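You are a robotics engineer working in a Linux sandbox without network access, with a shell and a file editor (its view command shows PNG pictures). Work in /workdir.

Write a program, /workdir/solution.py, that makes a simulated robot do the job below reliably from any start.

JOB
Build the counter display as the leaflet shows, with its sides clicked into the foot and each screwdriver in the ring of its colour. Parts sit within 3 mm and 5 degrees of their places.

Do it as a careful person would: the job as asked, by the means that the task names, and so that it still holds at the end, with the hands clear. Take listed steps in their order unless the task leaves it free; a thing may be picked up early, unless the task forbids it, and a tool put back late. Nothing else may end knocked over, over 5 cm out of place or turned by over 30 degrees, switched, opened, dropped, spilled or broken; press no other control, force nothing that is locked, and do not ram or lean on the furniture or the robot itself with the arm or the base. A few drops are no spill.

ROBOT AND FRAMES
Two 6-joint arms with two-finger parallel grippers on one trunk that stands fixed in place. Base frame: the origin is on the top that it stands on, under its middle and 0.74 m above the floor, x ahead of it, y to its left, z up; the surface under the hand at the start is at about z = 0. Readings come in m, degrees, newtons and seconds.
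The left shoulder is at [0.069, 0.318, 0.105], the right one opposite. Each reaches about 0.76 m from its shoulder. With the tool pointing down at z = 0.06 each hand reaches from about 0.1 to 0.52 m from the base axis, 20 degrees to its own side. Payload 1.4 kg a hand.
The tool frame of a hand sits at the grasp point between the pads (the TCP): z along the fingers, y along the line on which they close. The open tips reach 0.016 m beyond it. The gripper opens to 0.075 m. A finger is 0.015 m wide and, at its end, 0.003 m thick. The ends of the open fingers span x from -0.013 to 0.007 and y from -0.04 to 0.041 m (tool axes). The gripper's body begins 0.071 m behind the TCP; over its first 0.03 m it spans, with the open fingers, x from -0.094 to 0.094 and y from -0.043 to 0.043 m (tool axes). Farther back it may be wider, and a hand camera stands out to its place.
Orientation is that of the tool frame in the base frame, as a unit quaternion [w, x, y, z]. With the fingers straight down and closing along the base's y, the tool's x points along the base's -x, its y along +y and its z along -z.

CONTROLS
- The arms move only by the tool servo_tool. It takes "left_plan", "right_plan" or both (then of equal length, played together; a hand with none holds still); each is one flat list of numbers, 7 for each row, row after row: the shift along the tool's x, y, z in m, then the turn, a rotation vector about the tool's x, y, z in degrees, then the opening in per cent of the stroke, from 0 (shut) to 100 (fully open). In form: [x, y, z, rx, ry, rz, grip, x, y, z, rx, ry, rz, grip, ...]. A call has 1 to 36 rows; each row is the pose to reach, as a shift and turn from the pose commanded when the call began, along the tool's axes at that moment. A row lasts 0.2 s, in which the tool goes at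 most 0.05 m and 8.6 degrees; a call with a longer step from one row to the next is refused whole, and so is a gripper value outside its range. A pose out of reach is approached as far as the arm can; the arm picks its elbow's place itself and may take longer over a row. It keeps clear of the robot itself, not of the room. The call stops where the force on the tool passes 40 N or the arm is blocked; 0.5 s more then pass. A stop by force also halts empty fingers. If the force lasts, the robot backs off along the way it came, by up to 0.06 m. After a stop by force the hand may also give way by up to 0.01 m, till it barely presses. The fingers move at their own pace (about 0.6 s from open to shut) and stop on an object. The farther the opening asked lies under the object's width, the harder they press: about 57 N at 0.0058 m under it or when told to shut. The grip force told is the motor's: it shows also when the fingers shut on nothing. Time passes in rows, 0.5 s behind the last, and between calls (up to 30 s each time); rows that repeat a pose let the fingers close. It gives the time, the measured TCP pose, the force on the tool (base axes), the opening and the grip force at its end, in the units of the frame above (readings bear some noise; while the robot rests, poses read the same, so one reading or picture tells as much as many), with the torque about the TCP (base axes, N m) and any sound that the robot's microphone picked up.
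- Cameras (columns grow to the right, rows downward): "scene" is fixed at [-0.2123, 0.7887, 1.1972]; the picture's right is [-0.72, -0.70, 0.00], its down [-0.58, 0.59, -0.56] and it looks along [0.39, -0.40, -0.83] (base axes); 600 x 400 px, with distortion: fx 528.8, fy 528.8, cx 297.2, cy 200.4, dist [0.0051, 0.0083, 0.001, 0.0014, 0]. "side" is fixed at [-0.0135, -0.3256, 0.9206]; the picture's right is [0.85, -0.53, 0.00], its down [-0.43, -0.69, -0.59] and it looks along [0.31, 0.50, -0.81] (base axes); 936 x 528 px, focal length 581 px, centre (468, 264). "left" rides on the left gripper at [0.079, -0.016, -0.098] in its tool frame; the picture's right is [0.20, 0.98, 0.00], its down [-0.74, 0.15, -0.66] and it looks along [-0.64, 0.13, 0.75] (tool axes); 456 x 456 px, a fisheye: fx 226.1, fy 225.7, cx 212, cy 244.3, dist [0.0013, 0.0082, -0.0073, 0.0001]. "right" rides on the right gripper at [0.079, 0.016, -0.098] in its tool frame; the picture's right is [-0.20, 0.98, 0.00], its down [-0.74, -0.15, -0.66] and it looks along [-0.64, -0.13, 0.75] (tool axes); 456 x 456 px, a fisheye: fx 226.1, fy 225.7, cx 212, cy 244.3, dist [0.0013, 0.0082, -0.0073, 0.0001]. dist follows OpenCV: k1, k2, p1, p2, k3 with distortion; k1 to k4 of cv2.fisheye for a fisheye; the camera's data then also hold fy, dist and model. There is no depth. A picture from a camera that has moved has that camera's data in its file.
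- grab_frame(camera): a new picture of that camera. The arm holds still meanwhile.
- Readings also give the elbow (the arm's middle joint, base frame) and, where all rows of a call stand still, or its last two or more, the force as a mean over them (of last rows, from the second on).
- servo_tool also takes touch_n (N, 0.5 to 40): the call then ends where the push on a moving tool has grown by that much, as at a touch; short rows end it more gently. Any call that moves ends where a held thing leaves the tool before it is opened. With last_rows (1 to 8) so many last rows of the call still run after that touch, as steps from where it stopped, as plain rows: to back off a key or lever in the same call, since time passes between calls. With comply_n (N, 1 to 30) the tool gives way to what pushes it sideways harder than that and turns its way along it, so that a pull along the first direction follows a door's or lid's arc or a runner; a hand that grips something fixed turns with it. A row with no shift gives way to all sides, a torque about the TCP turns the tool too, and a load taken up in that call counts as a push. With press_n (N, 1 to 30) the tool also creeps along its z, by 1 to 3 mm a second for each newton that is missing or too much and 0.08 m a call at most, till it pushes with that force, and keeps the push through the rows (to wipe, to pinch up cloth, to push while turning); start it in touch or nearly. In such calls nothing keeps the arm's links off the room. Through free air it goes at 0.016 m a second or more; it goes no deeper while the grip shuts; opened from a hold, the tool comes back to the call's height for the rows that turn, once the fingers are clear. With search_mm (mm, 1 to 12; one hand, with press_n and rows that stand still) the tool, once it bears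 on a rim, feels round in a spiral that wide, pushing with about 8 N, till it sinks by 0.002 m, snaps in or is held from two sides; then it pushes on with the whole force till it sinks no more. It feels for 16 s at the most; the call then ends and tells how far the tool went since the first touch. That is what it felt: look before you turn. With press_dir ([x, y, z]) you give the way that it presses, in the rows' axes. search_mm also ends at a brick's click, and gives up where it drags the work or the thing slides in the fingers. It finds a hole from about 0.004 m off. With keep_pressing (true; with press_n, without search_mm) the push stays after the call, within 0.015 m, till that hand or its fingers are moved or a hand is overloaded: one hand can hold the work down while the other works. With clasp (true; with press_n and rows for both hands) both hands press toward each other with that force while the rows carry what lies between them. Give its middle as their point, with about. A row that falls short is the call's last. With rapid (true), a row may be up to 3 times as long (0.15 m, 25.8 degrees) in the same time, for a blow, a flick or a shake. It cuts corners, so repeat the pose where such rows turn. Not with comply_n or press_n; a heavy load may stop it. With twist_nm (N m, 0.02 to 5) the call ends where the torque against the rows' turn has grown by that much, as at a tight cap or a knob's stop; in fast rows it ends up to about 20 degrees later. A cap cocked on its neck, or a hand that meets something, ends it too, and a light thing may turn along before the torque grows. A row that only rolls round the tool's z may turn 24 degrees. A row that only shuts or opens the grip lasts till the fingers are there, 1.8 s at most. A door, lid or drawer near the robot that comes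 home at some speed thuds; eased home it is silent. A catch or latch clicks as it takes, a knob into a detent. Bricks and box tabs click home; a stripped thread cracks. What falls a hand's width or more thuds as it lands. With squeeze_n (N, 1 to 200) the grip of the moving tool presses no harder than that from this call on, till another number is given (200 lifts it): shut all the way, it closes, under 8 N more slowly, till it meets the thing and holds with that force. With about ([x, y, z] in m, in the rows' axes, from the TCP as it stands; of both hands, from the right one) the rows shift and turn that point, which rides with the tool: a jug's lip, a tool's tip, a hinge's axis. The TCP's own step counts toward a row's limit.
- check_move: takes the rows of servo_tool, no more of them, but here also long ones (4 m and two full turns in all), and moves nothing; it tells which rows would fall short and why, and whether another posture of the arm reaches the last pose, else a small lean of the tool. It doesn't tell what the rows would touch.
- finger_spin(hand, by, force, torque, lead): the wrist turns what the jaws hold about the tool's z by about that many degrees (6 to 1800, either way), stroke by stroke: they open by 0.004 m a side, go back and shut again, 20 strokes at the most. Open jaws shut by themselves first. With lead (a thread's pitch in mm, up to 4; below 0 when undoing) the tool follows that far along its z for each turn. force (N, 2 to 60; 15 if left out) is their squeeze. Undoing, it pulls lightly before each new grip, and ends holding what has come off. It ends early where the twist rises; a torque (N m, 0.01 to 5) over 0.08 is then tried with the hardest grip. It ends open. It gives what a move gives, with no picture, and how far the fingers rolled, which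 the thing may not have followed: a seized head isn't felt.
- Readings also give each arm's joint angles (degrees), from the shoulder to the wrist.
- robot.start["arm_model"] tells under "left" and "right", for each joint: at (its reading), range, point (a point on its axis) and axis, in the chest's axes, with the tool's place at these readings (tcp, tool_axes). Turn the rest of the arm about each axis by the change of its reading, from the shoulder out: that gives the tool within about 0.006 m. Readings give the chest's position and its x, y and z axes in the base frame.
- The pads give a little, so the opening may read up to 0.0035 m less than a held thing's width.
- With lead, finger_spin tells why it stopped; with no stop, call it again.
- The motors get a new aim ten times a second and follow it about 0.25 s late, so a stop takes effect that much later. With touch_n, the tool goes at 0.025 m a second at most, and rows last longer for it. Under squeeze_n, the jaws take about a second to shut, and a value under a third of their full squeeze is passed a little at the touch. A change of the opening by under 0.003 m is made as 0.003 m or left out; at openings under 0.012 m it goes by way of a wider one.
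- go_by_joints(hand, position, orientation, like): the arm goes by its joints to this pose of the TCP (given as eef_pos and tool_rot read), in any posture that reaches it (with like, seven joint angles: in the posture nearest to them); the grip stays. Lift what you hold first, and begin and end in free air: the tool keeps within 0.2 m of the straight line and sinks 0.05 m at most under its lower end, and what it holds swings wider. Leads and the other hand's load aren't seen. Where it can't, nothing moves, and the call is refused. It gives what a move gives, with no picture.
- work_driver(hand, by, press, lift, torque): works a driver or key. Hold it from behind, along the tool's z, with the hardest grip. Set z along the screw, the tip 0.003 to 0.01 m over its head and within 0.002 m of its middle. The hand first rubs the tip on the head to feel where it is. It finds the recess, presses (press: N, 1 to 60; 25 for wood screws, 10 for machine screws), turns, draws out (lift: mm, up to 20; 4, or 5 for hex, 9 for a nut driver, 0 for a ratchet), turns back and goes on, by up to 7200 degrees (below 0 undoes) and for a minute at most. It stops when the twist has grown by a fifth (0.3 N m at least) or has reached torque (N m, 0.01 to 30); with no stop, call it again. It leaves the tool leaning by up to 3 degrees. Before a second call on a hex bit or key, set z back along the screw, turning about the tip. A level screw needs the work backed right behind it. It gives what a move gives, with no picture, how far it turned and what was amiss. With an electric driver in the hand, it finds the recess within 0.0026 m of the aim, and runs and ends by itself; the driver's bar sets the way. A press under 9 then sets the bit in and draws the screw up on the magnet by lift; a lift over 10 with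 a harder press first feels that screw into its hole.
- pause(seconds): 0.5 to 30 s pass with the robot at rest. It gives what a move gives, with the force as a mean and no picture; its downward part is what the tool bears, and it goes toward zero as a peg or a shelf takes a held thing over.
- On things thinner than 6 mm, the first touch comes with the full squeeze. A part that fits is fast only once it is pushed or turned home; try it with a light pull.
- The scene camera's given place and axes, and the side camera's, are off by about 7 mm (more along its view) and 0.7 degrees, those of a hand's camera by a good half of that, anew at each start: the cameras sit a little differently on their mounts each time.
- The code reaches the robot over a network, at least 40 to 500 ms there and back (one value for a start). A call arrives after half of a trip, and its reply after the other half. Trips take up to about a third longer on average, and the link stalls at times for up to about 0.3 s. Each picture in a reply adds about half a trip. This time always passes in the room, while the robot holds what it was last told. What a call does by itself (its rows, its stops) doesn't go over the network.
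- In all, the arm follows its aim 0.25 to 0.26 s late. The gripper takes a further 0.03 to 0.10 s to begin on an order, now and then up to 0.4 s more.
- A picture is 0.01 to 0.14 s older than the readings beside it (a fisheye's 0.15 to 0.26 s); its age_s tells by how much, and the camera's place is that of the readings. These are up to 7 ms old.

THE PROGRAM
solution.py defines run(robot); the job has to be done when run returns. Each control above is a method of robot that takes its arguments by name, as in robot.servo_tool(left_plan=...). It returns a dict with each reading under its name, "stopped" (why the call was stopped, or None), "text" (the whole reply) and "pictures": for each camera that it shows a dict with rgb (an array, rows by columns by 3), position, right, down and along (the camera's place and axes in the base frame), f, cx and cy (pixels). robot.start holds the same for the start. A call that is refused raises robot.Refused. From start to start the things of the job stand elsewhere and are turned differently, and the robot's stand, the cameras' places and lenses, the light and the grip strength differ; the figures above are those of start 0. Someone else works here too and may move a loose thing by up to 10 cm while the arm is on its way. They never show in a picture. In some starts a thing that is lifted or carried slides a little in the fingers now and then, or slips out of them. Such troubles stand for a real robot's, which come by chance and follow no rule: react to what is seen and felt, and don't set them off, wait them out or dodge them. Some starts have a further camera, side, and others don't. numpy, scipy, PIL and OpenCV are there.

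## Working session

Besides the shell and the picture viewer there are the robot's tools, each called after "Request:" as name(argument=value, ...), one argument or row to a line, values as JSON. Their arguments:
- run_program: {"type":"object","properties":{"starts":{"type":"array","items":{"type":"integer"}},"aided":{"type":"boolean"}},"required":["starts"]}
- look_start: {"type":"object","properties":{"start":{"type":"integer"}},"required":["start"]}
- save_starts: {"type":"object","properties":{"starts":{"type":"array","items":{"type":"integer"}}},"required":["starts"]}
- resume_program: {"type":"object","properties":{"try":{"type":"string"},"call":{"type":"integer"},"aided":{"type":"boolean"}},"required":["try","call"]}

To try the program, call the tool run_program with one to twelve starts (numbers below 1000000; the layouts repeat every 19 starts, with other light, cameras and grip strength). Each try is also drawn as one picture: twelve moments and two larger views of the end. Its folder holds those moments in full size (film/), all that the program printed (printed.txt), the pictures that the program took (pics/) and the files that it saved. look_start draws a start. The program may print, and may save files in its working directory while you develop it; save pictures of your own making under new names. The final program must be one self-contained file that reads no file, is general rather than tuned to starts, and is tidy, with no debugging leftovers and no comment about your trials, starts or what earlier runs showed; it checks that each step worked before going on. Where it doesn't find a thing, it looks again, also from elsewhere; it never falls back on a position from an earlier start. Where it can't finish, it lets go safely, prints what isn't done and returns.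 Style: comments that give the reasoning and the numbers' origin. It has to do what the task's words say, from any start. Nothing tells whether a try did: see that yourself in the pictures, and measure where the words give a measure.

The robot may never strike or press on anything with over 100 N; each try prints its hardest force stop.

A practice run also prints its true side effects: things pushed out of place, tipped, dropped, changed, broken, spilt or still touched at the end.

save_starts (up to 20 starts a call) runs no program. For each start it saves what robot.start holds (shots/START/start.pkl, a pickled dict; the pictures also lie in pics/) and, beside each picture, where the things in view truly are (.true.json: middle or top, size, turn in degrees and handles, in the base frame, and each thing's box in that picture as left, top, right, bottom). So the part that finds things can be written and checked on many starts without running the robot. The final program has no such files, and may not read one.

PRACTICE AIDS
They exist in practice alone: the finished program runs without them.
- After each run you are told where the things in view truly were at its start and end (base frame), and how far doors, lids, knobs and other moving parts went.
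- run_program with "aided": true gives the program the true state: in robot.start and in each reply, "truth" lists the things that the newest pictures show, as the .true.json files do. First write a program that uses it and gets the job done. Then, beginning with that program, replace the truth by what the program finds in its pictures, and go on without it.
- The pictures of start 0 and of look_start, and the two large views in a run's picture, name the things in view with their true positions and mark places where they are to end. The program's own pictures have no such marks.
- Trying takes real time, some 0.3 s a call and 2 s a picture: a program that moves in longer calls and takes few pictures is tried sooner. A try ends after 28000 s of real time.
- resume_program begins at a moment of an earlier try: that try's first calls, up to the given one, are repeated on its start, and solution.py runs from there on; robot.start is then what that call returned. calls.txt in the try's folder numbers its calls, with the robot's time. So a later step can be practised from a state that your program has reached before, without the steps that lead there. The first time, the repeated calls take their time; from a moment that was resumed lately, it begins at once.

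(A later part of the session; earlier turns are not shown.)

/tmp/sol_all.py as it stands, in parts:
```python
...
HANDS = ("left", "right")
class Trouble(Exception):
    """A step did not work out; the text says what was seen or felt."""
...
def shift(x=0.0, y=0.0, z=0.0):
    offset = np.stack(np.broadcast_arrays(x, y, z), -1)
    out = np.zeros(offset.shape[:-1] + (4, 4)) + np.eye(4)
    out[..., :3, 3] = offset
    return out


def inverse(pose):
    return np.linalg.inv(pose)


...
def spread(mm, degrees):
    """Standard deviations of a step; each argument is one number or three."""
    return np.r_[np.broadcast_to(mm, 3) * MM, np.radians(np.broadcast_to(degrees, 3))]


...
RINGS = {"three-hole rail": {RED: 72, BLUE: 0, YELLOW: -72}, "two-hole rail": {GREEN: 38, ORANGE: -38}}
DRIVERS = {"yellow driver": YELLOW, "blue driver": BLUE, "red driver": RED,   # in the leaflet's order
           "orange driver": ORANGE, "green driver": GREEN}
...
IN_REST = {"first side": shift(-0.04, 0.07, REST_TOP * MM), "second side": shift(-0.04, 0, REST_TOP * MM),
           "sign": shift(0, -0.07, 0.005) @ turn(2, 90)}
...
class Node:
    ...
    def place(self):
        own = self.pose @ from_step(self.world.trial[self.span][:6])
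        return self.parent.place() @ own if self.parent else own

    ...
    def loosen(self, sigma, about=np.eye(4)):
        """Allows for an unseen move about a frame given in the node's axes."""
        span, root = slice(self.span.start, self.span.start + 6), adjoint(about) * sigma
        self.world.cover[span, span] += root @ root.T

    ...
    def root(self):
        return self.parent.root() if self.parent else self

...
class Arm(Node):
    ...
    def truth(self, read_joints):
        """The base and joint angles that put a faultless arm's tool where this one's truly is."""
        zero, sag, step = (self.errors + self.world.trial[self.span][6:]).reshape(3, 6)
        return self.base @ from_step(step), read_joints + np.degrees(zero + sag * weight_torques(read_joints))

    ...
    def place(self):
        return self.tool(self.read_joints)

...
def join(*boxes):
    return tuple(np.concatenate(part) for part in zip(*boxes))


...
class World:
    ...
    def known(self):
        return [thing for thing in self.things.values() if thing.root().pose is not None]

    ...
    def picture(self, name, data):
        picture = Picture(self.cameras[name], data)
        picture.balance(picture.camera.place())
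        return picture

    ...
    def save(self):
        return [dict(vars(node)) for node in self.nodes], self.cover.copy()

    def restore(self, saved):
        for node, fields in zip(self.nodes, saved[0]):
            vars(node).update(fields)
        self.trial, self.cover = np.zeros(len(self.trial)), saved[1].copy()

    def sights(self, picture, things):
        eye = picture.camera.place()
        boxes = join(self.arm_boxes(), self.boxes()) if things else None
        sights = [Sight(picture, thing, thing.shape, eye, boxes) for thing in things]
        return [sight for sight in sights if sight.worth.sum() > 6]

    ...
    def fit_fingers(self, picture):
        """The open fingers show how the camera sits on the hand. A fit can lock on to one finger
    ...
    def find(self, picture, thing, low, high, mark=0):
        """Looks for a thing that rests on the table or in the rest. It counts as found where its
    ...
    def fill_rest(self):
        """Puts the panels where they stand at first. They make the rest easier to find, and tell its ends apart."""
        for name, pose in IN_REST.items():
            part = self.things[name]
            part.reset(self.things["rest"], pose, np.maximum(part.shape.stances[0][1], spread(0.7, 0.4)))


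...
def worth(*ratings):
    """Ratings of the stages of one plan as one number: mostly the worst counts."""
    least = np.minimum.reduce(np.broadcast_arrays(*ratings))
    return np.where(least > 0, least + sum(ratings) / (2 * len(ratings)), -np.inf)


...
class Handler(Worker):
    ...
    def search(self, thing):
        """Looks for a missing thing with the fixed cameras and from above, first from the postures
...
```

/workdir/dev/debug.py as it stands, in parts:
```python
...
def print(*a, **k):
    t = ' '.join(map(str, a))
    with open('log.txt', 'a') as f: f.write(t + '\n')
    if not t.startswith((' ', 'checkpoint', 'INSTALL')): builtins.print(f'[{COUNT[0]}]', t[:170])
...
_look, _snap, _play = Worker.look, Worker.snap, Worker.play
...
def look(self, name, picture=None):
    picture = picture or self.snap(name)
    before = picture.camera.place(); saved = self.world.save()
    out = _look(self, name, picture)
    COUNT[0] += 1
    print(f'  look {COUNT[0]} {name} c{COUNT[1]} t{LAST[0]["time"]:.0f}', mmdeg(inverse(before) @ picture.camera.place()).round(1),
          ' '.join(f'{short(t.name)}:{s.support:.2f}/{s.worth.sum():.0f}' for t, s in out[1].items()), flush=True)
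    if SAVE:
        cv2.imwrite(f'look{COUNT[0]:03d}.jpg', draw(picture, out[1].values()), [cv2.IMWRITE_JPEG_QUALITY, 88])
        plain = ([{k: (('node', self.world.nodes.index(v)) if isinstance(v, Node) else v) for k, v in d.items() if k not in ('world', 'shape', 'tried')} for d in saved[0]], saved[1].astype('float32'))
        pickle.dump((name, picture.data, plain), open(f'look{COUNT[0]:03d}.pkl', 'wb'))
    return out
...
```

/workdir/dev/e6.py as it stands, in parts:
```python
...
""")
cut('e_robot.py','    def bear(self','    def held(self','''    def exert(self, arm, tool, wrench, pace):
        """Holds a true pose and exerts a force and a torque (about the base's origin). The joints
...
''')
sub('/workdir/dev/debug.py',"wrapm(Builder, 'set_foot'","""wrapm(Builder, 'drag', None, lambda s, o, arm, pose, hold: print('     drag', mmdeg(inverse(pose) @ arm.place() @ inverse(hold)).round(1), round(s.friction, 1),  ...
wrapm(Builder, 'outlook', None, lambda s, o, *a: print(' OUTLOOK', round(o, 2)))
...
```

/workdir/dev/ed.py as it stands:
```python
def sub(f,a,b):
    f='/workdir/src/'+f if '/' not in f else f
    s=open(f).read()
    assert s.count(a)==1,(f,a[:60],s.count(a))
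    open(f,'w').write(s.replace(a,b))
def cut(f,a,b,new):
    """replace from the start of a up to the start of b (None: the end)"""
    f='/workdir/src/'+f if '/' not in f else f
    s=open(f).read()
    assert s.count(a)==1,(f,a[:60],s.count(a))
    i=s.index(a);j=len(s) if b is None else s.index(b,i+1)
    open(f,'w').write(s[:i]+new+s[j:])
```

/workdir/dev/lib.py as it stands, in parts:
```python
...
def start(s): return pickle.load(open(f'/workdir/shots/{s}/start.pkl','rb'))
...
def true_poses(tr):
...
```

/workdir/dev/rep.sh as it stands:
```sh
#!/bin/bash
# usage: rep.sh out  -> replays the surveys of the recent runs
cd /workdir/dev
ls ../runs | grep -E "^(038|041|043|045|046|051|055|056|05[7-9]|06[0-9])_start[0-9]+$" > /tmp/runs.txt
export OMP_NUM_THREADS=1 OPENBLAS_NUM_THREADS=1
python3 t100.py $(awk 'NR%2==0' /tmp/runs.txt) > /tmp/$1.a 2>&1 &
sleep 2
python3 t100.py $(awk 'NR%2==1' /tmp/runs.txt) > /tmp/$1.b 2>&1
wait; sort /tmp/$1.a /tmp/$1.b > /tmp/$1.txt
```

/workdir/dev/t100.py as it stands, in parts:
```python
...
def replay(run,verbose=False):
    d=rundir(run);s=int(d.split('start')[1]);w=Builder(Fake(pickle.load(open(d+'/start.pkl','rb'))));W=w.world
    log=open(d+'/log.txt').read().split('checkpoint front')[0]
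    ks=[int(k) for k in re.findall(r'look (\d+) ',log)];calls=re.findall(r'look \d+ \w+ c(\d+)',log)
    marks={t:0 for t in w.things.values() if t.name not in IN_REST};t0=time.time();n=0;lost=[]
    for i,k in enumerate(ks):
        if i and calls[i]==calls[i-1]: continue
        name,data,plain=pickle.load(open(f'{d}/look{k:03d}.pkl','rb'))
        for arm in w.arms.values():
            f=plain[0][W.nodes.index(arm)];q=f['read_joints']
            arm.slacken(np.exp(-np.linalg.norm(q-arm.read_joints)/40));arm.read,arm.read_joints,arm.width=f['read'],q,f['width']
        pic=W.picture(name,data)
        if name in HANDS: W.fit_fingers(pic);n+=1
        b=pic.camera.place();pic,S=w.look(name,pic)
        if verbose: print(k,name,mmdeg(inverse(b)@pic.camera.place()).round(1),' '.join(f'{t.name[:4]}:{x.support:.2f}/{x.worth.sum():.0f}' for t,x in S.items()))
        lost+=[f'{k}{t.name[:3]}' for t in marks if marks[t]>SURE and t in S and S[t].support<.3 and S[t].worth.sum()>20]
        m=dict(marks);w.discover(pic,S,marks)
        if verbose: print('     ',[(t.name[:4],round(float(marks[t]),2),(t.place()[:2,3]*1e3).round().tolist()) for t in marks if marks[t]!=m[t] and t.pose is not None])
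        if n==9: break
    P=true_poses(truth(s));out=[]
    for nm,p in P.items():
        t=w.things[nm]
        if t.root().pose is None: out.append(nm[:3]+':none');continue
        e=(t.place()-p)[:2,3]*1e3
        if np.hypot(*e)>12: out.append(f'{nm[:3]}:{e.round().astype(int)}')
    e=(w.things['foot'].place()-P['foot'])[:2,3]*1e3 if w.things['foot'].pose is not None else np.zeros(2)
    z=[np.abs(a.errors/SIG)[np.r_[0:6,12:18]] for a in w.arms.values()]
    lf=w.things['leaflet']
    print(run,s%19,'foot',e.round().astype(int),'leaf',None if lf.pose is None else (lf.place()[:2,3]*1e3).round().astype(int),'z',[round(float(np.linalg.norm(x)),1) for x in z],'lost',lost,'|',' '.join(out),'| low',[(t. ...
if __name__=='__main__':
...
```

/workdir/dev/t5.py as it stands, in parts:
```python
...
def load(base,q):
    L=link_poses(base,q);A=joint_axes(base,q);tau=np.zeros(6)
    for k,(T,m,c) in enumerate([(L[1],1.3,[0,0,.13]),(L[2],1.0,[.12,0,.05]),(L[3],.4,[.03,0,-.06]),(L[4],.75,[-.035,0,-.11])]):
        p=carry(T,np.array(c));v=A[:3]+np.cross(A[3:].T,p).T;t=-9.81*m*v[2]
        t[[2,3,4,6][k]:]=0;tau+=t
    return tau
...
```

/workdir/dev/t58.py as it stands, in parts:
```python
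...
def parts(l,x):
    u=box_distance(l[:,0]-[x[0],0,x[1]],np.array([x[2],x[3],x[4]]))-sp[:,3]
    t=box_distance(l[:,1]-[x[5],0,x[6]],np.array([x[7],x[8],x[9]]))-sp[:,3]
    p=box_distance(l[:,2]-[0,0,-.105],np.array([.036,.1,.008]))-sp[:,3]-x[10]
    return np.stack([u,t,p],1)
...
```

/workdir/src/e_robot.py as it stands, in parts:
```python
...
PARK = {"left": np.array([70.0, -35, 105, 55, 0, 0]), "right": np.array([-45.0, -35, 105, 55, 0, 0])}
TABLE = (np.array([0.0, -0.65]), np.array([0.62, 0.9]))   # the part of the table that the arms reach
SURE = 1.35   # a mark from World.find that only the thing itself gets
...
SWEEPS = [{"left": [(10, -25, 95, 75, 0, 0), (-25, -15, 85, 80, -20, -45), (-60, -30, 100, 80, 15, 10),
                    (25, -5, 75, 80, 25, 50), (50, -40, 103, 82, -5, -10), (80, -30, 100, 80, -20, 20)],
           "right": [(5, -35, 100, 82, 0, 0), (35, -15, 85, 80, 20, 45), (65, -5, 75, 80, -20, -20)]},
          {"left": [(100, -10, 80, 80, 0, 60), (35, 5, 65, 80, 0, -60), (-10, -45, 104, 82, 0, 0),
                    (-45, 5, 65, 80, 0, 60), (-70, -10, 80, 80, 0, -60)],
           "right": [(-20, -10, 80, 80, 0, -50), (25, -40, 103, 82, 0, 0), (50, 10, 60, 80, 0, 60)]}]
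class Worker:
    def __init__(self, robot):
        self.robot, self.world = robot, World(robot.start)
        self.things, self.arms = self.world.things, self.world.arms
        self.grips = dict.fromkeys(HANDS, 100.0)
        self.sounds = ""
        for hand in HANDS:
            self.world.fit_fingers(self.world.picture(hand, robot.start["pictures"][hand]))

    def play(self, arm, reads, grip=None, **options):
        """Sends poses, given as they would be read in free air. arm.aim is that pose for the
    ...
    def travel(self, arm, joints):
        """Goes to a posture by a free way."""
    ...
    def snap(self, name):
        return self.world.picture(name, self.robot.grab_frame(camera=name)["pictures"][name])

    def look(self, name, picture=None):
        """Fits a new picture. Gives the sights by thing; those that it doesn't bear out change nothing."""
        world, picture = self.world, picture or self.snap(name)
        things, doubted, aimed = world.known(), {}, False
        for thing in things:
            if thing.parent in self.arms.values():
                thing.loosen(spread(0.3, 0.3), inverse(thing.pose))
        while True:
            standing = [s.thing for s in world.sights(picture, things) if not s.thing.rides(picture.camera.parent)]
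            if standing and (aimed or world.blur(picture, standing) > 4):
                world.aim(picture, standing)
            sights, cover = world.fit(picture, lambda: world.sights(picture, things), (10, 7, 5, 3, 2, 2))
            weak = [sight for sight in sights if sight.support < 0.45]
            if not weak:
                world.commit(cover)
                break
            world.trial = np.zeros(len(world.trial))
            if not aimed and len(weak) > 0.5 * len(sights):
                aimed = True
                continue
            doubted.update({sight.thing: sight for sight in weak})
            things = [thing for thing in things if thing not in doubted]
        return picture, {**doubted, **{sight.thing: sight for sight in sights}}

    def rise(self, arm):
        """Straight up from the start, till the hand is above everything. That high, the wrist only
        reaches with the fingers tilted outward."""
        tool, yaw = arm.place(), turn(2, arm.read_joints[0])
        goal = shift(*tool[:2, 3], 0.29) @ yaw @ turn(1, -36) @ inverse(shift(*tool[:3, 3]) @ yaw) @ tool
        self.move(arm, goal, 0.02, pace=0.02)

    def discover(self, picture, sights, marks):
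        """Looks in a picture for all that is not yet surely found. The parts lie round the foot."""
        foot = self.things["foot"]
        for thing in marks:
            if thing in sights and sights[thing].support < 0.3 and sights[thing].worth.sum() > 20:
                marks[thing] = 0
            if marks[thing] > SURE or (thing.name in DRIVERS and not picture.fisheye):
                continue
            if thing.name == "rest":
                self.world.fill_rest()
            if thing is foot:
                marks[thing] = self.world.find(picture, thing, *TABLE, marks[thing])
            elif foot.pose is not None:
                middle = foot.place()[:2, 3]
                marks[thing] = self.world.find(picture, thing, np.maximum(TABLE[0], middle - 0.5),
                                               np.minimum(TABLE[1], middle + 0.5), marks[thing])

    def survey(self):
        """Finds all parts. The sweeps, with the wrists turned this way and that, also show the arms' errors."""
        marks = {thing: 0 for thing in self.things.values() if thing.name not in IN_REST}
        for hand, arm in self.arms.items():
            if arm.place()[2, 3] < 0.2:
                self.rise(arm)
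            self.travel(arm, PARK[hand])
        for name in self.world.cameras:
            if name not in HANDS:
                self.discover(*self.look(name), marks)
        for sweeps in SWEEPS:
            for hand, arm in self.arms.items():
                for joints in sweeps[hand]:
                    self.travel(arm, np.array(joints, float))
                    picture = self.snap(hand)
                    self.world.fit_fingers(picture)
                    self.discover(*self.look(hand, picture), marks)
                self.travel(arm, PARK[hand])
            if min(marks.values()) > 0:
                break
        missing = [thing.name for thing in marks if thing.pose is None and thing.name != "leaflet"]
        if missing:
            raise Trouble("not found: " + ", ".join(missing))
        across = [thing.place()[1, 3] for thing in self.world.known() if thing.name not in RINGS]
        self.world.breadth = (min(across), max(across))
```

```bash
cd /workdir; rm -rf /tmp/src_1330; cp -r src /tmp/src_1330; cat dev/ed.py; python3 - <<'E'
exec(open('dev/ed.py').read())
cut('e_robot.py','    def discover(','    def survey(','''    def discover(self, picture, sights, marks):
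        """Looks in a picture for all that is not yet surely found. The parts lie round the foot.
        Gives how many sure finds the picture contradicts."""
        foot, contradicted = self.things["foot"], 0
        for thing, mark in marks.items():
            if thing in sights and sights[thing].support < 0.3 and sights[thing].worth.sum() > 20:
                contradicted += mark > SURE
                marks[thing] = mark = 0
            if mark > SURE or (thing.name in DRIVERS and not picture.fisheye):
                continue
            if thing.name == "rest":
                self.world.fill_rest()
            if thing is foot:
                marks[thing] = self.world.find(picture, thing, *TABLE, mark)
            elif foot.pose is not None:
                middle = foot.place()[:2, 3]
                marks[thing] = self.world.find(picture, thing, np.maximum(TABLE[0], middle - 0.5),
                                               np.minimum(TABLE[1], middle + 0.5), mark)
            # What may be a false find must give way in later fits, else the arm's errors would.
            if marks[thing] > mark and (marks[thing] <= SURE or thing.name == "leaflet"):
                thing.loosen(spread((25, 25, 0), (0, 0, 8)), inverse(thing.place()) @ shift(*thing.place()[:3, 3]))
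        return contradicted

''')
E
sed -n '/def discover/,$p' src/e_robot.py | head -40; cd dev; OMP_NUM_THREADS=1 python3 t100.py -v 056_start113 | cut -c1-220
```

```text
def sub(f,a,b):
    f='/workdir/src/'+f if '/' not in f else f
    s=open(f).read()
    assert s.count(a)==1,(f,a[:60],s.count(a))
    open(f,'w').write(s.replace(a,b))
def cut(f,a,b,new):
    """replace from the start of a up to the start of b (None: the end)"""
    f='/workdir/src/'+f if '/' not in f else f
    s=open(f).read()
    assert s.count(a)==1,(f,a[:60],s.count(a))
    i=s.index(a);j=len(s) if b is None else s.index(b,i+1)
    open(f,'w').write(s[:i]+new+s[j:])
    def discover(self, picture, sights, marks):
        """Looks in a picture for all that is not yet surely found. The parts lie round the foot.
        Gives how many sure finds the picture contradicts."""
        foot, contradicted = self.things["foot"], 0
        for thing, mark in marks.items():
            if thing in sights and sights[thing].support < 0.3 and sights[thing].worth.sum() > 20:
                contradicted += mark > SURE
                marks[thing] = mark = 0
            if mark > SURE or (thing.name in DRIVERS and not picture.fisheye):
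                continue
            if thing.name == "rest":
                self.world.fill_rest()
            if thing is foot:
                marks[thing] = self.world.find(picture, thing, *TABLE, mark)
            elif foot.pose is not None:
                middle = foot.place()[:2, 3]
                marks[thing] = self.world.find(picture, thing, np.maximum(TABLE[0], middle - 0.5),
                                               np.minimum(TABLE[1], middle + 0.5), mark)
            # What may be a false find must give way in later fits, else the arm's errors would.
            if marks[thing] > mark and (marks[thing] <= SURE or thing.name == "leaflet"):
                thing.loosen(spread((25, 25, 0), (0, 0, 8)), inverse(thing.place()) @ shift(*thing.place()[:3, 3]))
        return contradicted

    def survey(self):
        """Finds all parts. The sweeps, with the wrists turned this way and that, also show the arms' errors."""
        marks = {thing: 0 for thing in self.things.values() if thing.name not in IN_REST}
        for hand, arm in self.arms.items():
            if arm.place()[2, 3] < 0.2:
                self.rise(arm)
            self.travel(arm, PARK[hand])
        for name in self.world.cameras:
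            if name not in HANDS:
                self.discover(*self.look(name), marks)
        for sweeps in SWEEPS:
            for hand, arm in self.arms.items():
                for joints in sweeps[hand]:
                    self.travel(arm, np.array(joints, float))
                    picture = self.snap(hand)
                    self.world.fit_fingers(picture)
                    self.discover(*self.look(hand, picture), marks)
1 scene [ 0. -0.  0. -0. -0.  0.] 
      []
2 side [ 0. -0.  0.  0.  0. -0.] 
      [('foot', 1.05, [353.0, -33.0]), ('rest', 1.38, [363.0, -316.0]), ('leaf', 0.85, [456.0, -56.0])]
3 left [18.   1.9 -5.4 -3.1 -6.  -1.1] foot:0.07/45 leaf:0.89/29
      [('foot', 0.0, [371.0, -48.0]), ('leaf', 1.1, [526.0, -104.0]), ('thre', 1.12, [450.0, -60.0]), ('yell', 1.43, [356.0, 128.0]), ('blue', 1.63, [427.0, 276.0]), ('red ', 1.57, [374.0, 196.0])]
4 left [-3.3 -2.8 -1.2 -3.3  2.  -0.4] foot:0.45/71 leaf:0.92/38 thre:0.64/57 yell:0.89/61 blue:0.86/49 red :0.86/59
      []
5 left [ 3.3  5.1 11.3  2.7  6.3 -0.8] foot:0.68/123 rest:0.86/34 leaf:0.72/40 sign:0.79/41 firs:0.73/82 seco:0.72/66 thre:0.85/105 yell:0.86/46 blue:0.77/10 red :0.89/47
      [('foot', 1.39, [357.0, -38.0]), ('leaf', 1.47, [552.0, -47.0]), ('thre', 1.59, [494.0, -22.0]), ('two-', 1.24, [151.0, -61.0]), ('gree', 1.71, [141.0, 135.0])]
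6 left [ 5.   4.3 -0.2  0.2 -0.5 -0.3] foot:1.00/61 rest:0.82/14 leaf:0.55/38 sign:0.94/8 thre:0.89/96 yell:0.97/40 blue:0.90/55 red :0.97/47
      []
7 left [ 0.  0.  0.  0.  0. -0.] 
      []
8 left [-0. -0.  0.  0.  0.  0.] 
      []
9 right [ 2.   2.9  2.  -0.9  0.3  3.6] foot:0.95/147 rest:0.98/69 leaf:0.54/46 sign:0.67/80 firs:0.89/89 seco:0.81/89 thre:0.87/119 yell:0.68/39 blue:0.48/23 red :0.54/28
      []
10 right [-1.5  2.7  2.3  0.2 -0.2 -1. ] leaf:0.45/61 foot:0.93/152 rest:0.86/90 sign:0.74/79 firs:0.86/136 seco:0.82/133 thre:0.90/146 yell:0.58/23 red :0.52/9
      []
11 right [  2.4   0.8 -11.9   0.3  -0.    0.3] leaf:0.29/15 two-:0.09/83 foot:0.82/76 thre:0.96/48 yell:0.78/43 blue:0.79/31 red :0.75/40 gree:0.80/21
      [('two-', 1.43, [148.0, -65.0]), ('oran', 1.52, [161.0, 280.0])]
056_start113 18 foot [ 8 -2] leaf [540 -51] z [4.4, 2.9] lost [] | blu:[12  5] | low [] 13s
```

```bash
cd /workdir; sed -i 's/spread((25, 25, 0), (0, 0, 8))/spread((40, 40, 0), (0, 0, 10))/' src/e_robot.py; cd dev; ./rep.sh loose; cut -c1-180 /tmp/loose.txt
```

```text
038_start51 13 foot [-3  0] leaf [502 293] z [2.0, 2.2] lost [] |  | low [] 10s
038_start52 14 foot [ 4 -2] leaf [513 134] z [6.1, 3.2] lost [] |  | low [('lea', 1.33)] 10s
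038_start53 15 foot [-2 -1] leaf [503 309] z [1.9, 3.5] lost [] |  | low [] 14s
038_start54 16 foot [-1 -1] leaf [529 363] z [2.0, 3.9] lost ['4lea'] |  | low [('lea', 1.33)] 13s
038_start55 17 foot [ 1 -4] leaf [516 156] z [1.5, 1.5] lost [] |  | low [('ora', 1.34)] 13s
038_start56 18 foot [ 2 -4] leaf [528 -50] z [2.7, 2.5] lost [] |  | low [] 17s
038_start57 0 foot [ 0 -1] leaf [528 165] z [1.8, 1.7] lost [] |  | low [] 8s
038_start58 1 foot [4 3] leaf [523 379] z [2.0, 1.9] lost [] |  | low [] 17s
038_start59 2 foot [ 1 -2] leaf [514 357] z [2.9, 1.8] lost [] |  | low [] 13s
038_start60 3 foot [-3  1] leaf [505 247] z [2.4, 5.5] lost [] |  | low [] 10s
038_start61 4 foot [5 3] leaf [517 383] z [3.4, 2.9] lost [] |  | low [] 9s
038_start62 5 foot [ 0 -1] leaf [528 163] z [2.6, 1.6] lost [] |  | low [] 12s
041_start63 6 foot [1 2] leaf [529 364] z [2.2, 2.5] lost [] |  | low [('ora', 0.0)] 14s
041_start64 7 foot [-13  -4] leaf [515 -34] z [3.2, 3.9] lost ['9res'] | foo:[-13  -4] sig:[-18  -5] two:[-13   2] thr:[-11  -6] res:[-17  -5] fir:[-16  -3] sec:[-18  -3] | low [] 
041_start65 8 foot [0 3] leaf [515 332] z [4.8, 3.4] lost [] |  | low [] 10s
041_start66 9 foot [1 2] leaf [537 -54] z [2.3, 2.3] lost ['3lea', '3thr', '10yel'] |  | low [('ora', 1.34)] 18s
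041_start67 10 foot [-2  3] leaf [471 199] z [2.7, 1.7] lost [] |  | low [] 15s
041_start68 11 foot [11 -5] leaf [548 -46] z [2.6, 3.3] lost ['6lea'] | ora:[13 -3] red:[16 -4] blu:[20 -2] yel:[15 -4] thr:[13 -6] fir:[ 10 -14] | low [] 13s
041_start69 12 foot [1 3] leaf [523 218] z [6.0, 1.8] lost ['6lea'] |  | low [] 12s
041_start70 13 foot [1 1] leaf [506 294] z [2.7, 2.5] lost [] |  | low [] 8s
041_start71 14 foot [2 0] leaf [510 135] z [6.0, 3.0] lost [] |  | low [] 8s
041_start72 15 foot [ 0 -1] leaf [507 309] z [2.0, 3.5] lost [] |  | low [] 10s
041_start73 16 foot [1 2] leaf [527 366] z [2.0, 3.5] lost [] |  | low [] 12s
041_start74 17 foot [-4 -4] leaf [510 159] z [2.0, 2.2] lost [] |  | low [] 15s
043_start75 18 foot [2 3] leaf [543 -42] z [2.6, 2.2] lost [] | ora:none | low [('ora', 0.0)] 9s
043_start76 0 foot [ 0 -1] leaf [530 166] z [2.0, 1.7] lost [] |  | low [] 8s
043_start77 1 foot [-3  3] leaf [515 379] z [1.4, 1.6] lost [] |  | low [] 9s
043_start78 2 foot [ 1 -5] leaf [514 356] z [2.9, 1.9] lost [] |  | low [('lea', 1.33)] 17s
043_start79 3 foot [-6 -3] leaf [503 243] z [2.8, 6.2] lost [] |  | low [] 10s
043_start80 4 foot [4 5] leaf [516 383] z [3.5, 3.5] lost [] |  | low [] 13s
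043_start81 5 foot [0 0] leaf [542 166] z [2.4, 1.4] lost [] |  | low [] 16s
043_start82 6 foot [1 2] leaf [530 364] z [2.1, 2.4] lost [] | ora:none | low [('ora', 0.0)] 13s
043_start83 7 foot [-8 -3] leaf [509 -28] z [3.8, 2.7] lost [] |  | low [] 10s
043_start84 8 foot [0 1] leaf [515 330] z [4.8, 3.9] lost [] |  | low [] 11s
043_start85 9 foot [-1 -4] leaf [520 -61] z [4.2, 3.6] lost ['5two'] |  | low [('ora', 0.0)] 12s
043_start86 10 foot [-2  2] leaf [472 196] z [2.8, 1.4] lost [] |  | low [] 9s
045_start94 18 foot [ 0 -3] leaf [536 -51] z [2.8, 2.2] lost [] |  | low [] 12s
046_start87 11 foot [-1 -1] leaf [530 -37] z [2.8, 4.6] lost [] |  | low [] 13s
046_start88 12 foot [-2  4] leaf [518 216] z [5.5, 1.6] lost ['8ora'] |  | low [('ora', 0.0)] 18s
046_start89 13 foot [1 1] leaf [505 294] z [2.4, 2.7] lost [] |  | low [] 12s
046_start90 14 foot [-2  1] leaf [506 136] z [6.7, 2.4] lost ['9lea'] |  | low [] 11s
046_start91 15 foot [-4  2] leaf [503 310] z [2.0, 3.0] lost ['4lea'] |  | low [('lea', 1.28)] 12s
046_start92 16 foot [2 1] leaf [530 364] z [2.2, 3.2] lost [] | blu:[ 8 21] | low [('blu', 1.14)] 14s
046_start93 17 foot [-1  0] leaf [518 160] z [1.2, 1.2] lost [] |  | low [] 9s
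046_start95 0 foot [1 2] leaf [529 167] z [1.6, 1.8] lost [] |  | low [] 8s
046_start96 1 foot [-5  0] leaf [512 377] z [1.1, 1.4] lost [] |  | low [] 7s
046_start97 2 foot [2 0] leaf [516 361] z [3.0, 2.4] lost [] |  | low [] 11s
046_start98 3 foot [2 0] leaf [512 245] z [2.5, 5.1] lost [] |  | low [] 11s
046_start99 4 foot [0 2] leaf [515 383] z [2.7, 3.2] lost [] |  | low [] 10s
051_start100 5 foot [-3 -1] leaf [525 166] z [2.3, 1.6] lost [] |  | low [] 9s
051_start101 6 foot [-3  3] leaf [523 368] z [1.6, 2.6] lost [] |  | low [] 13s
051_start102 7 foot [ 4 -1] leaf [521 -29] z [2.6, 1.9] lost [] |  | low [] 15s
051_start103 8 foot [-4  3] leaf [510 333] z [4.2, 4.0] lost [] |  | low [] 12s
051_start104 9 foot [0 1] leaf [538 -47] z [2.6, 3.0] lost ['9lea'] |  | low [] 22s
051_start105 10 foot [0 2] leaf [460 194] z [3.2, 1.8] lost [] |  | low [] 14s
051_start106 11 foot [ 3 -1] leaf [550 -35] z [2.3, 3.8] lost [] |  | low [] 14s
051_start107 12 foot [2 1] leaf [522 213] z [6.3, 1.2] lost [] |  | low [] 10s
051_start108 13 foot [-3  2] leaf [501 295] z [1.8, 2.3] lost [] |  | low [] 9s
051_start109 14 foot [ 7 -1] leaf [515 136] z [6.1, 3.8] lost ['4lea'] |  | low [] 17s
051_start110 15 foot [1 3] leaf [508 313] z [2.2, 3.9] lost [] |  | low [] 11s
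051_start111 16 foot [2 0] leaf [531 364] z [2.3, 3.2] lost [] | blu:[10 28] | low [('blu', 1.06)] 12s
055_start112 17 foot [ 0 -5] leaf [511 158] z [2.1, 2.2] lost [] |  | low [('ora', 1.11)] 12s
056_start113 18 foot [10 -2] leaf [524 -39] z [3.7, 3.0] lost ['10lea'] | blu:[12  3] | low [('lea', 1.28)] 15s
056_start114 0 foot [ 2 -2] leaf [529 165] z [1.8, 1.5] lost [] |  | low [] 10s
056_start115 1 foot [0 0] leaf [516 377] z [1.4, 1.5] lost [] | ora:none | low [('ora', 0.0)] 11s
056_start116 2 foot [-1  2] leaf [512 362] z [2.5, 2.4] lost [] |  | low [] 12s
056_start117 3 foot [-3  1] leaf [514 252] z [2.3, 5.2] lost [] |  | low [] 11s
056_start118 4 foot [ 8 -1] leaf [522 376] z [3.9, 3.3] lost [] | red:[13  1] blu:[14  1] yel:[12  0] | low [('two', 1.33)] 21s
056_start119 5 foot [ 1 -1] leaf [529 164] z [2.8, 1.7] lost [] |  | low [] 10s
056_start120 6 foot [1 5] leaf [529 368] z [2.3, 2.5] lost [] |  | low [] 12s
056_start121 7 foot [-3 -2] leaf [513 -28] z [2.7, 2.2] lost [] |  | low [] 9s
056_start122 8 foot [-3  3] leaf [511 334] z [4.4, 3.9] lost [] |  | low [] 10s
056_start123 9 foot [-1 -1] leaf [522 -57] z [2.6, 2.7] lost ['3lea', '3thr'] |  | low [] 14s
056_start124 10 foot [3 0] leaf [464 189] z [4.0, 1.6] lost [] |  | low [] 14s
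```

```bash
cd /workdir; python3 - <<'E'
exec(open('dev/ed.py').read())
sub('e_robot.py','''            # What may be a false find must give way in later fits, else the arm's errors would.
            if marks[thing] > mark and (marks[thing] <= SURE or thing.name == "leaflet"):
                thing.loosen(spread((40, 40, 0), (0, 0, 10)), inverse(thing.place()) @ shift(*thing.place()[:3, 3]))
''','')
sub('e_robot.py','''    def look(self, name, picture=None):
        """Fits a new picture. Gives the sights by thing; those that it doesn't bear out change nothing."""
        world, picture = self.world, picture or self.snap(name)
        things, doubted, aimed = world.known(), {}, False
''','''    def look(self, name, picture=None, ignore=()):
        """Fits a new picture. Gives the sights by thing; those that it doesn't bear out change nothing."""
        world, picture = self.world, picture or self.snap(name)
        things, doubted, aimed = [thing for thing in world.known() if thing.root() not in ignore], {}, False
''')
s=open('dev/t100.py').read()
s=s.replace("b=pic.camera.place();pic,S=w.look(name,pic)","""b=pic.camera.place();V=os.environ.get('V','A');lf=w.things['leaflet']
        if V=='A': pic,S=w.look(name,pic)
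        else:
            ign=[t for t in marks if marks[t]<=SURE or (V=='B' and t is lf) or (V=='C' and t is lf and n<=1)]
            if V=='D': ign=[lf] if (marks[lf]<=SURE or n<=1) else []
            S=w.look(name,pic,ign)[1];sv=W.save();S={**w.look(name,pic)[1],**S};W.restore(sv)""")
s=s.replace("        if np.hypot(*e)>12:","        E.append(np.hypot(*e))\n        if np.hypot(*e)>12:").replace("P=true_poses(truth(s));out=[]","P=true_poses(truth(s));out=[];E=[]")
s=s.replace("print(run,s%19,","print(run,s%19,'E %.1f %.1f'%(np.mean(E),np.median(E)),")
open('dev/t100.py','w').write(s)
E
cd dev; cat > sum.py <<'E'
import sys,re,numpy as np
for n in sys.argv[1:]:
    L=open(f'/tmp/{n}.txt').read().splitlines();E=np.array([[float(x) for x in re.search(r' E (\S+) (\S+)',l).groups()] for l in L if ' E ' in l])
    print(n,len(E),'mean',E.mean(0).round(2),'worst medians',np.sort(E[:,1])[-6:],'none',sum('none' in l for l in L),'lost',sum(l.split('lost')[1].split(']')[0].count("'")//2 for l in L if 'lost' in l))
E
V=C ./rep.sh C; python3 sum.py C; grep -v "lost \[\] |  | low \[\]" /tmp/C.txt | cut -c1-200
```

```text
C 74 mean [3.62 3.26] worst medians [6.3 6.5 6.5 7.4 7.7 9.2] none 2 lost 13
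038_start51 13 E 2.2 2.1 foot [-1  0] leaf [511 288] z [2.2, 2.3] lost ['6lea'] |  | low [] 17s
038_start52 14 E 4.3 4.4 foot [ 3 -2] leaf [512 134] z [6.2, 3.0] lost ['9lea'] |  | low [('lea', 1.33)] 18s
038_start60 3 E 2.5 1.8 foot [-1  1] leaf [526 248] z [2.4, 5.2] lost ['6lea'] |  | low [('lea', 1.3)] 11s
041_start63 6 E 3.6 3.3 foot [2 1] leaf [530 362] z [2.4, 2.4] lost [] | ora:none | low [('ora', 0.0)] 13s
041_start66 9 E 7.8 4.3 foot [4 1] leaf [527 -52] z [2.4, 2.0] lost [] | ora:[-25  41] | low [('ora', 1.08)] 16s
041_start67 10 E 4.1 3.6 foot [1 3] leaf [461 192] z [3.2, 2.0] lost ['6lea'] |  | low [] 21s
041_start69 12 E 4.0 3.3 foot [1 3] leaf [523 214] z [6.0, 1.7] lost ['6lea'] |  | low [] 15s
041_start70 13 E 2.6 2.1 foot [1 1] leaf [510 291] z [2.7, 2.6] lost ['6lea'] |  | low [] 13s
043_start78 2 E 2.0 1.9 foot [ 0 -1] leaf [514 359] z [2.6, 1.9] lost [] |  | low [('lea', 1.34)] 23s
043_start82 6 E 2.7 2.1 foot [2 1] leaf [531 364] z [2.3, 2.4] lost [] | ora:none | low [('ora', 0.0)] 15s
043_start85 9 E 3.7 3.4 foot [ 2 -1] leaf [524 -57] z [2.4, 2.5] lost [] |  | low [('ora', 1.31)] 11s
043_start86 10 E 2.5 2.2 foot [-1  2] leaf [460 190] z [3.0, 1.5] lost ['6lea'] |  | low [] 12s
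046_start92 16 E 4.7 2.4 foot [3 1] leaf [530 365] z [2.2, 3.2] lost [] | blu:[ 9 21] | low [('blu', 1.14)] 12s
046_start93 17 E 1.9 1.8 foot [ 0 -1] leaf [514 156] z [1.4, 1.4] lost ['6lea'] |  | low [] 10s
046_start95 0 E 2.7 2.5 foot [0 2] leaf [527 167] z [1.9, 1.8] lost [] |  | low [('ora', 1.34)] 10s
046_start97 2 E 8.8 9.2 foot [7 0] leaf [521 357] z [3.9, 2.4] lost [] | ora:[14  5] blu:[12  2] | low [] 15s
051_start101 6 E 3.5 3.1 foot [-1  3] leaf [527 367] z [1.8, 2.6] lost ['4lea'] |  | low [('lea', 1.26)] 14s
051_start102 7 E 2.8 2.8 foot [ 0 -3] leaf [516 -31] z [2.9, 1.9] lost ['6lea'] |  | low [] 17s
051_start105 10 E 4.0 3.5 foot [0 3] leaf [464 191] z [3.1, 1.7] lost ['6lea'] |  | low [('res', 1.31), ('lea', 1.33)] 15s
051_start109 14 E 6.9 6.5 foot [6 0] leaf [531 134] z [5.4, 2.3] lost ['3lea'] |  | low [] 18s
051_start111 16 E 5.5 2.4 foot [3 1] leaf [532 364] z [2.3, 3.2] lost [] | blu:[10 30] | low [('blu', 1.08)] 12s
055_start112 17 E 1.6 1.5 foot [ 0 -1] leaf [514 159] z [1.3, 1.5] lost [] |  | low [('ora', 1.13)] 12s
056_start118 4 E 8.0 7.7 foot [ 8 -1] leaf [524 377] z [3.8, 3.3] lost [] | blu:[13  2] | low [] 16s
056_start124 10 E 2.0 1.3 foot [1 1] leaf [463 189] z [3.4, 1.7] lost ['6lea'] |  | low [] 13s
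```

```bash
cd /workdir/dev; V=B ./rep.sh B; V=A ./rep.sh A; python3 sum.py A B C;  grep -v "lost \[\] |  | low \[\]" /tmp/B.txt | cut -c1-200
```

```text
Still running in the background as job /tmp/bash_jobs.1000/f5592a9e1bb1 (pid 15570).
```

```bash
cat /tmp/bash_jobs.1000/f5592a9e1bb1/stdout
```

```text
A 74 mean [4.04 3.79] worst medians [ 6.6  7.   7.2  7.5  8.8 28.4] none 3 lost 25
B 74 mean [3.63 3.37] worst medians [6.5 6.5 6.6 6.8 6.9 7.5] none 2 lost 16
C 74 mean [3.62 3.26] worst medians [6.3 6.5 6.5 7.4 7.7 9.2] none 2 lost 13
038_start52 14 E 4.3 4.4 foot [ 3 -3] leaf [512 133] z [6.2, 3.0] lost ['9lea'] |  | low [('lea', 1.33)] 13s
038_start53 15 E 2.8 1.8 foot [2 0] leaf [510 308] z [2.2, 3.6] lost ['9lea'] |  | low [] 17s
038_start60 3 E 2.6 1.9 foot [-1  1] leaf [526 248] z [2.4, 5.1] lost ['6lea'] |  | low [('lea', 1.3)] 14s
041_start63 6 E 3.3 2.5 foot [2 1] leaf [533 367] z [2.4, 2.3] lost [] | ora:none | low [('ora', 0.0)] 17s
041_start66 9 E 3.0 2.8 foot [3 0] leaf [526 -54] z [2.6, 2.2] lost [] |  | low [('ora', 1.3)] 16s
041_start67 10 E 4.8 4.9 foot [3 3] leaf [467 192] z [3.5, 2.3] lost ['6lea'] |  | low [] 20s
041_start69 12 E 5.0 4.4 foot [2 3] leaf [526 213] z [6.2, 1.8] lost ['6lea'] |  | low [] 15s
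043_start78 2 E 2.0 1.9 foot [ 0 -1] leaf [514 359] z [2.6, 1.9] lost [] |  | low [('lea', 1.34)] 22s
043_start82 6 E 2.4 1.6 foot [1 1] leaf [531 366] z [2.3, 2.3] lost [] | ora:none | low [('ora', 0.0)] 16s
043_start85 9 E 4.4 3.7 foot [ 3 -1] leaf [527 -60] z [2.6, 2.4] lost [] |  | low [('ora', 1.3)] 12s
043_start86 10 E 2.0 1.7 foot [-1  1] leaf [462 189] z [3.0, 1.4] lost ['6lea'] |  | low [] 14s
046_start92 16 E 6.3 3.7 foot [4 0] leaf [534 366] z [2.3, 3.2] lost [] | blu:[11 22] | low [('blu', 1.15)] 14s
046_start93 17 E 1.9 1.8 foot [ 0 -1] leaf [515 157] z [1.5, 1.4] lost ['6lea'] |  | low [] 13s
046_start95 0 E 2.4 1.9 foot [1 2] leaf [547 168] z [1.7, 1.7] lost ['6lea'] |  | low [('lea', 1.21)] 15s
046_start97 2 E 4.9 5.4 foot [4 1] leaf [527 361] z [3.2, 2.3] lost ['10lea'] |  | low [('lea', 0.96)] 15s
051_start100 5 E 2.4 1.9 foot [-2  0] leaf [528 164] z [2.3, 1.8] lost ['6lea'] |  | low [] 14s
051_start102 7 E 3.0 3.0 foot [-1 -3] leaf [516 -32] z [2.9, 1.9] lost ['6lea'] |  | low [] 20s
051_start105 10 E 3.7 3.3 foot [2 3] leaf [466 191] z [3.4, 2.0] lost ['6lea'] |  | low [] 18s
051_start107 12 E 4.6 3.9 foot [4 1] leaf [531 212] z [6.6, 1.2] lost ['6lea'] |  | low [] 17s
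051_start109 14 E 6.8 6.5 foot [6 0] leaf [531 134] z [5.4, 2.3] lost ['3lea'] |  | low [] 25s
051_start111 16 E 3.2 2.3 foot [3 1] leaf [533 364] z [2.3, 3.2] lost [] |  | low [('blu', 1.27)] 18s
055_start112 17 E 2.7 2.7 foot [ 2 -1] leaf [517 159] z [1.5, 1.6] lost [] |  | low [('ora', 1.23)] 13s
056_start114 0 E 3.5 3.4 foot [ 2 -2] leaf [533 161] z [1.9, 1.7] lost ['6lea'] |  | low [('lea', 1.33)] 14s
056_start118 4 E 8.0 7.5 foot [8 0] leaf [524 380] z [3.7, 3.4] lost [] | blu:[13  2] | low [] 18s
056_start124 10 E 2.3 1.7 foot [2 1] leaf [463 190] z [3.5, 1.7] lost ['6lea'] |  | low [] 15s
```

```bash
cd /workdir; python3 - <<'E'
exec(open('dev/ed.py').read())
cut('e_robot.py','    def discover(',None,'''    def discover(self, name, picture, marks):
        """Fits a picture to what is surely found, and looks in it for all else. The parts lie round
        the foot. Gives how many sure parts the picture contradicts."""
        world, foot, contradicted = self.world, self.things["foot"], 0
        sights = self.look(name, picture, [thing for thing in marks if marks[thing] <= SURE])[1]
        before = world.save()   # a false find would bend the arm's errors its way, so the unsure are only tried
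        sights = {**self.look(name, picture)[1], **sights}
        world.restore(before)
        for thing in marks:
            if thing in sights and sights[thing].support < 0.3 and sights[thing].worth.sum() > 20:
                contradicted += marks[thing] > SURE and thing.name != "leaflet"
                marks[thing] = 0
            if marks[thing] > SURE or not (picture.fisheye or thing.name in ("foot", "rest")):
                continue   # the fixed cameras are too far away for any but these two
            if thing.name == "rest":
                world.fill_rest()
            if thing is foot:
                marks[thing] = world.find(picture, thing, *TABLE, marks[thing])
            elif foot.pose is not None:
                middle = foot.place()[:2, 3]
                marks[thing] = world.find(picture, thing, np.maximum(TABLE[0], middle - 0.5),
                                          np.minimum(TABLE[1], middle + 0.5), marks[thing])
        return contradicted

    def forget(self):
        """Goes back to what was known at the start, with new readings."""
        self.world.restore(self.blank)
        for arm in self.arms.values():
            self.play(arm, [arm.aim])
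            arm.aim = arm.read

    def survey(self):
        """Finds all parts. The sweeps, with the wrists turned this way and that, also show the arms'
        errors. Each new survey runs the other way round, so as not to repeat a mistake."""
        marks, contradicted = {thing: 0 for thing in self.things.values() if thing.name not in IN_REST}, 0
        for hand, arm in self.arms.items():
            if arm.place()[2, 3] < 0.2:
                self.rise(arm)
            self.travel(arm, PARK[hand])
        self.forget()
        order = next(self.orders)
        for name in self.world.cameras:
            if name not in HANDS:
                self.discover(name, self.snap(name), marks)
        for sweeps in SWEEPS:
            for hand in HANDS[::order]:
                for joints in sweeps[hand][::order]:
                    self.travel(self.arms[hand], np.array(joints, float))
                    picture = self.snap(hand)
                    self.world.fit_fingers(picture)
                    contradicted += self.discover(hand, picture, marks)
                self.travel(self.arms[hand], PARK[hand])
            if contradicted > 2:   # one part may have been moved and one mistaken; more point to a wrong fit of an arm
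                raise Trouble("the cameras disagree")
            if min(marks.values()) > 0:
                break
        missing = [thing.name for thing in marks if thing.pose is None and thing.name != "leaflet"]
        if missing:
            raise Trouble("not found: " + ", ".join(missing))
        across = [thing.place()[1, 3] for thing in self.world.known() if thing.name not in RINGS]
        self.world.breadth = (min(across), max(across))
''')
sub('e_robot.py','''            self.world.fit_fingers(self.world.picture(hand, robot.start["pictures"][hand]))
''','''            self.world.fit_fingers(self.world.picture(hand, robot.start["pictures"][hand]))
        self.blank, self.orders = self.world.save(), itertools.cycle((1, -1))
''')
sub('dev/debug.py','def look(self, name, picture=None):','def look(self, name, picture=None, ignore=()):')
sub('dev/debug.py','out = _look(self, name, picture)','out = _look(self, name, picture, ignore)')
s=open('dev/t100.py').read()
i=s.index("        b=pic.camera.place();V=");j=s.index("        if verbose: print('     '")
s=s[:i]+"        m=dict(marks);c=w.discover(name,pic,marks);lost+=[str(k)]*int(c)\n"+s[j:]
s=s.replace("""    for i,k in enumerate(ks):
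        if i and calls[i]==calls[i-1]: continue
""","""    ks=[k for i,k in enumerate(ks) if not (i and calls[i]==calls[i-1])]
    names=[pickle.load(open(f'{d}/look{k:03d}.pkl','rb'))[0] for k in ks[:11]];nf=sum(x not in HANDS for x in names[:2])
    if os.environ.get('REV'): ks=ks[:nf]+ks[nf:nf+9][::-1]
    for i,k in enumerate(ks):
""")
open('dev/t100.py','w').write(s)
E
grep -n "HANDS =" src/*.py; cd dev; ./rep.sh E; python3 sum.py E;  grep -v "lost \[\] |  | low \[\]" /tmp/E.txt | cut -c1-200
```

```text
src/a_geometry.py:9:HANDS = ("left", "right")
E 74 mean [3.46 3.18] worst medians [5.1 5.6 5.9 6.4 7.  7.1] none 4 lost 1
038_start52 14 E 4.0 3.8 foot [ 3 -2] leaf [512 134] z [6.1, 2.7] lost [] |  | low [('lea', 1.32)] 12s
038_start53 15 E 3.2 2.8 foot [ 3 -1] leaf [512 307] z [2.1, 3.9] lost [] |  | low [('lea', 1.34)] 14s
038_start54 16 E 2.4 2.5 foot [-1 -2] leaf [528 362] z [2.1, 3.8] lost [] |  | low [('lea', 1.33)] 13s
038_start55 17 E 3.9 3.2 foot [-3 -2] leaf [512 160] z [1.8, 2.0] lost [] |  | low [('ora', 1.32)] 12s
041_start63 6 E 2.0 1.7 foot [0 1] leaf [528 364] z [2.0, 2.5] lost [] |  | low [('ora', 1.31)] 18s
041_start66 9 E 6.7 2.9 foot [-2  0] leaf [522 -52] z [2.7, 3.0] lost [] | ora:[-29  42] | low [('ora', 1.09)] 13s
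041_start70 13 E 3.9 3.5 foot [2 2] leaf [510 294] z [2.9, 2.7] lost [] |  | low [('lea', 1.35)] 20s
041_start73 16 E 4.6 4.0 foot [2 3] leaf [531 367] z [2.1, 3.7] lost [] |  | low [('lea', 1.32)] 16s
041_start74 17 E 2.6 2.2 foot [-2 -2] leaf [513 159] z [1.4, 1.7] lost [] |  | low [('ora', 1.32)] 15s
043_start75 18 E 4.6 4.8 foot [3 2] leaf [530 -40] z [2.5, 2.4] lost [] | ora:none | low [('ora', 0.0)] 12s
043_start76 0 E 2.7 2.5 foot [ 1 -1] leaf [532 163] z [2.3, 1.8] lost [] |  | low [('lea', 1.32)] 12s
043_start78 2 E 4.1 3.8 foot [ 3 -2] leaf [523 362] z [3.2, 2.0] lost [] |  | low [('lea', 1.33)] 16s
043_start79 3 E 6.3 6.4 foot [-3 -6] leaf [508 240] z [3.1, 5.3] lost [] |  | low [('res', 1.32)] 17s
043_start82 6 E 2.4 1.9 foot [-1  2] leaf [527 365] z [1.9, 2.5] lost [] | ora:none | low [('lea', 1.24), ('ora', 0.0)] 15s
043_start85 9 E 2.8 2.9 foot [ 1 -2] leaf [524 -54] z [2.2, 2.5] lost [] |  | low [('ora', 1.31)] 11s
046_start88 12 E 1.6 1.6 foot [-1  1] leaf [520 214] z [5.7, 1.4] lost ['8'] |  | low [('ora', 0.0)] 16s
046_start91 15 E 5.5 5.1 foot [-4  2] leaf [514 309] z [2.0, 2.9] lost [] |  | low [('lea', 1.32)] 13s
046_start92 16 E 3.9 1.5 foot [0 1] leaf [530 365] z [2.1, 3.2] lost [] | blu:[ 6 22] | low [('lea', 1.32), ('blu', 1.16)] 15s
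046_start95 0 E 3.0 2.7 foot [1 3] leaf [537 170] z [1.6, 1.7] lost [] |  | low [('lea', 1.34)] 13s
046_start96 1 E 3.6 3.6 foot [-4  1] leaf [519 378] z [1.4, 1.1] lost [] | ora:none | low [('ora', 0.0)] 13s
046_start97 2 E 4.2 4.9 foot [ 3 -1] leaf [518 359] z [3.2, 2.2] lost [] |  | low [('lea', 1.32)] 13s
046_start99 4 E 4.2 3.1 foot [3 1] leaf [518 383] z [2.9, 3.2] lost [] |  | low [('blu', 1.35)] 11s
051_start101 6 E 4.0 4.1 foot [-1  4] leaf [527 367] z [1.8, 2.5] lost [] |  | low [('lea', 1.26)] 13s
051_start106 11 E 3.1 2.5 foot [-3  0] leaf [527 -33] z [2.4, 4.9] lost [] |  | low [('two', 1.34)] 13s
051_start110 15 E 5.1 4.7 foot [3 3] leaf [520 312] z [2.4, 4.2] lost [] |  | low [('lea', 1.29)] 13s
051_start111 16 E 2.7 2.1 foot [2 1] leaf [538 371] z [2.2, 3.3] lost [] |  | low [('lea', 1.27)] 13s
055_start112 17 E 2.4 2.5 foot [ 1 -2] leaf [517 161] z [1.4, 1.7] lost [] |  | low [('ora', 1.16)] 11s
056_start114 0 E 3.0 3.2 foot [ 3 -1] leaf [532 162] z [1.8, 1.7] lost [] |  | low [('lea', 1.33)] 12s
056_start115 1 E 3.1 2.7 foot [1 1] leaf [517 376] z [1.5, 1.3] lost [] | ora:none | low [('ora', 0.0)] 10s
056_start116 2 E 2.0 1.6 foot [0 0] leaf [514 360] z [2.7, 2.1] lost [] |  | low [('lea', 1.32)] 12s
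056_start118 4 E 7.4 7.1 foot [ 7 -1] leaf [522 377] z [3.6, 3.4] lost [] |  | low [('two', 1.33)] 13s
```

```bash
cd /workdir; python3 - <<'E'
exec(open('dev/ed.py').read())
sub('e_robot.py','''            if min(marks.values()) > 0:
                break
''','''            if min(marks.values()) > SURE - 0.15:   # less may be a part's mere end at a picture's rim
                break
''')
E
cd dev; REV=1 ./rep.sh R; python3 sum.py R;  grep -v "lost \[\] |  | low" /tmp/R.txt | cut -c1-200
```

```text
Still running in the background as job /tmp/bash_jobs.1000/1ccc64977e41 (pid 15981).
```

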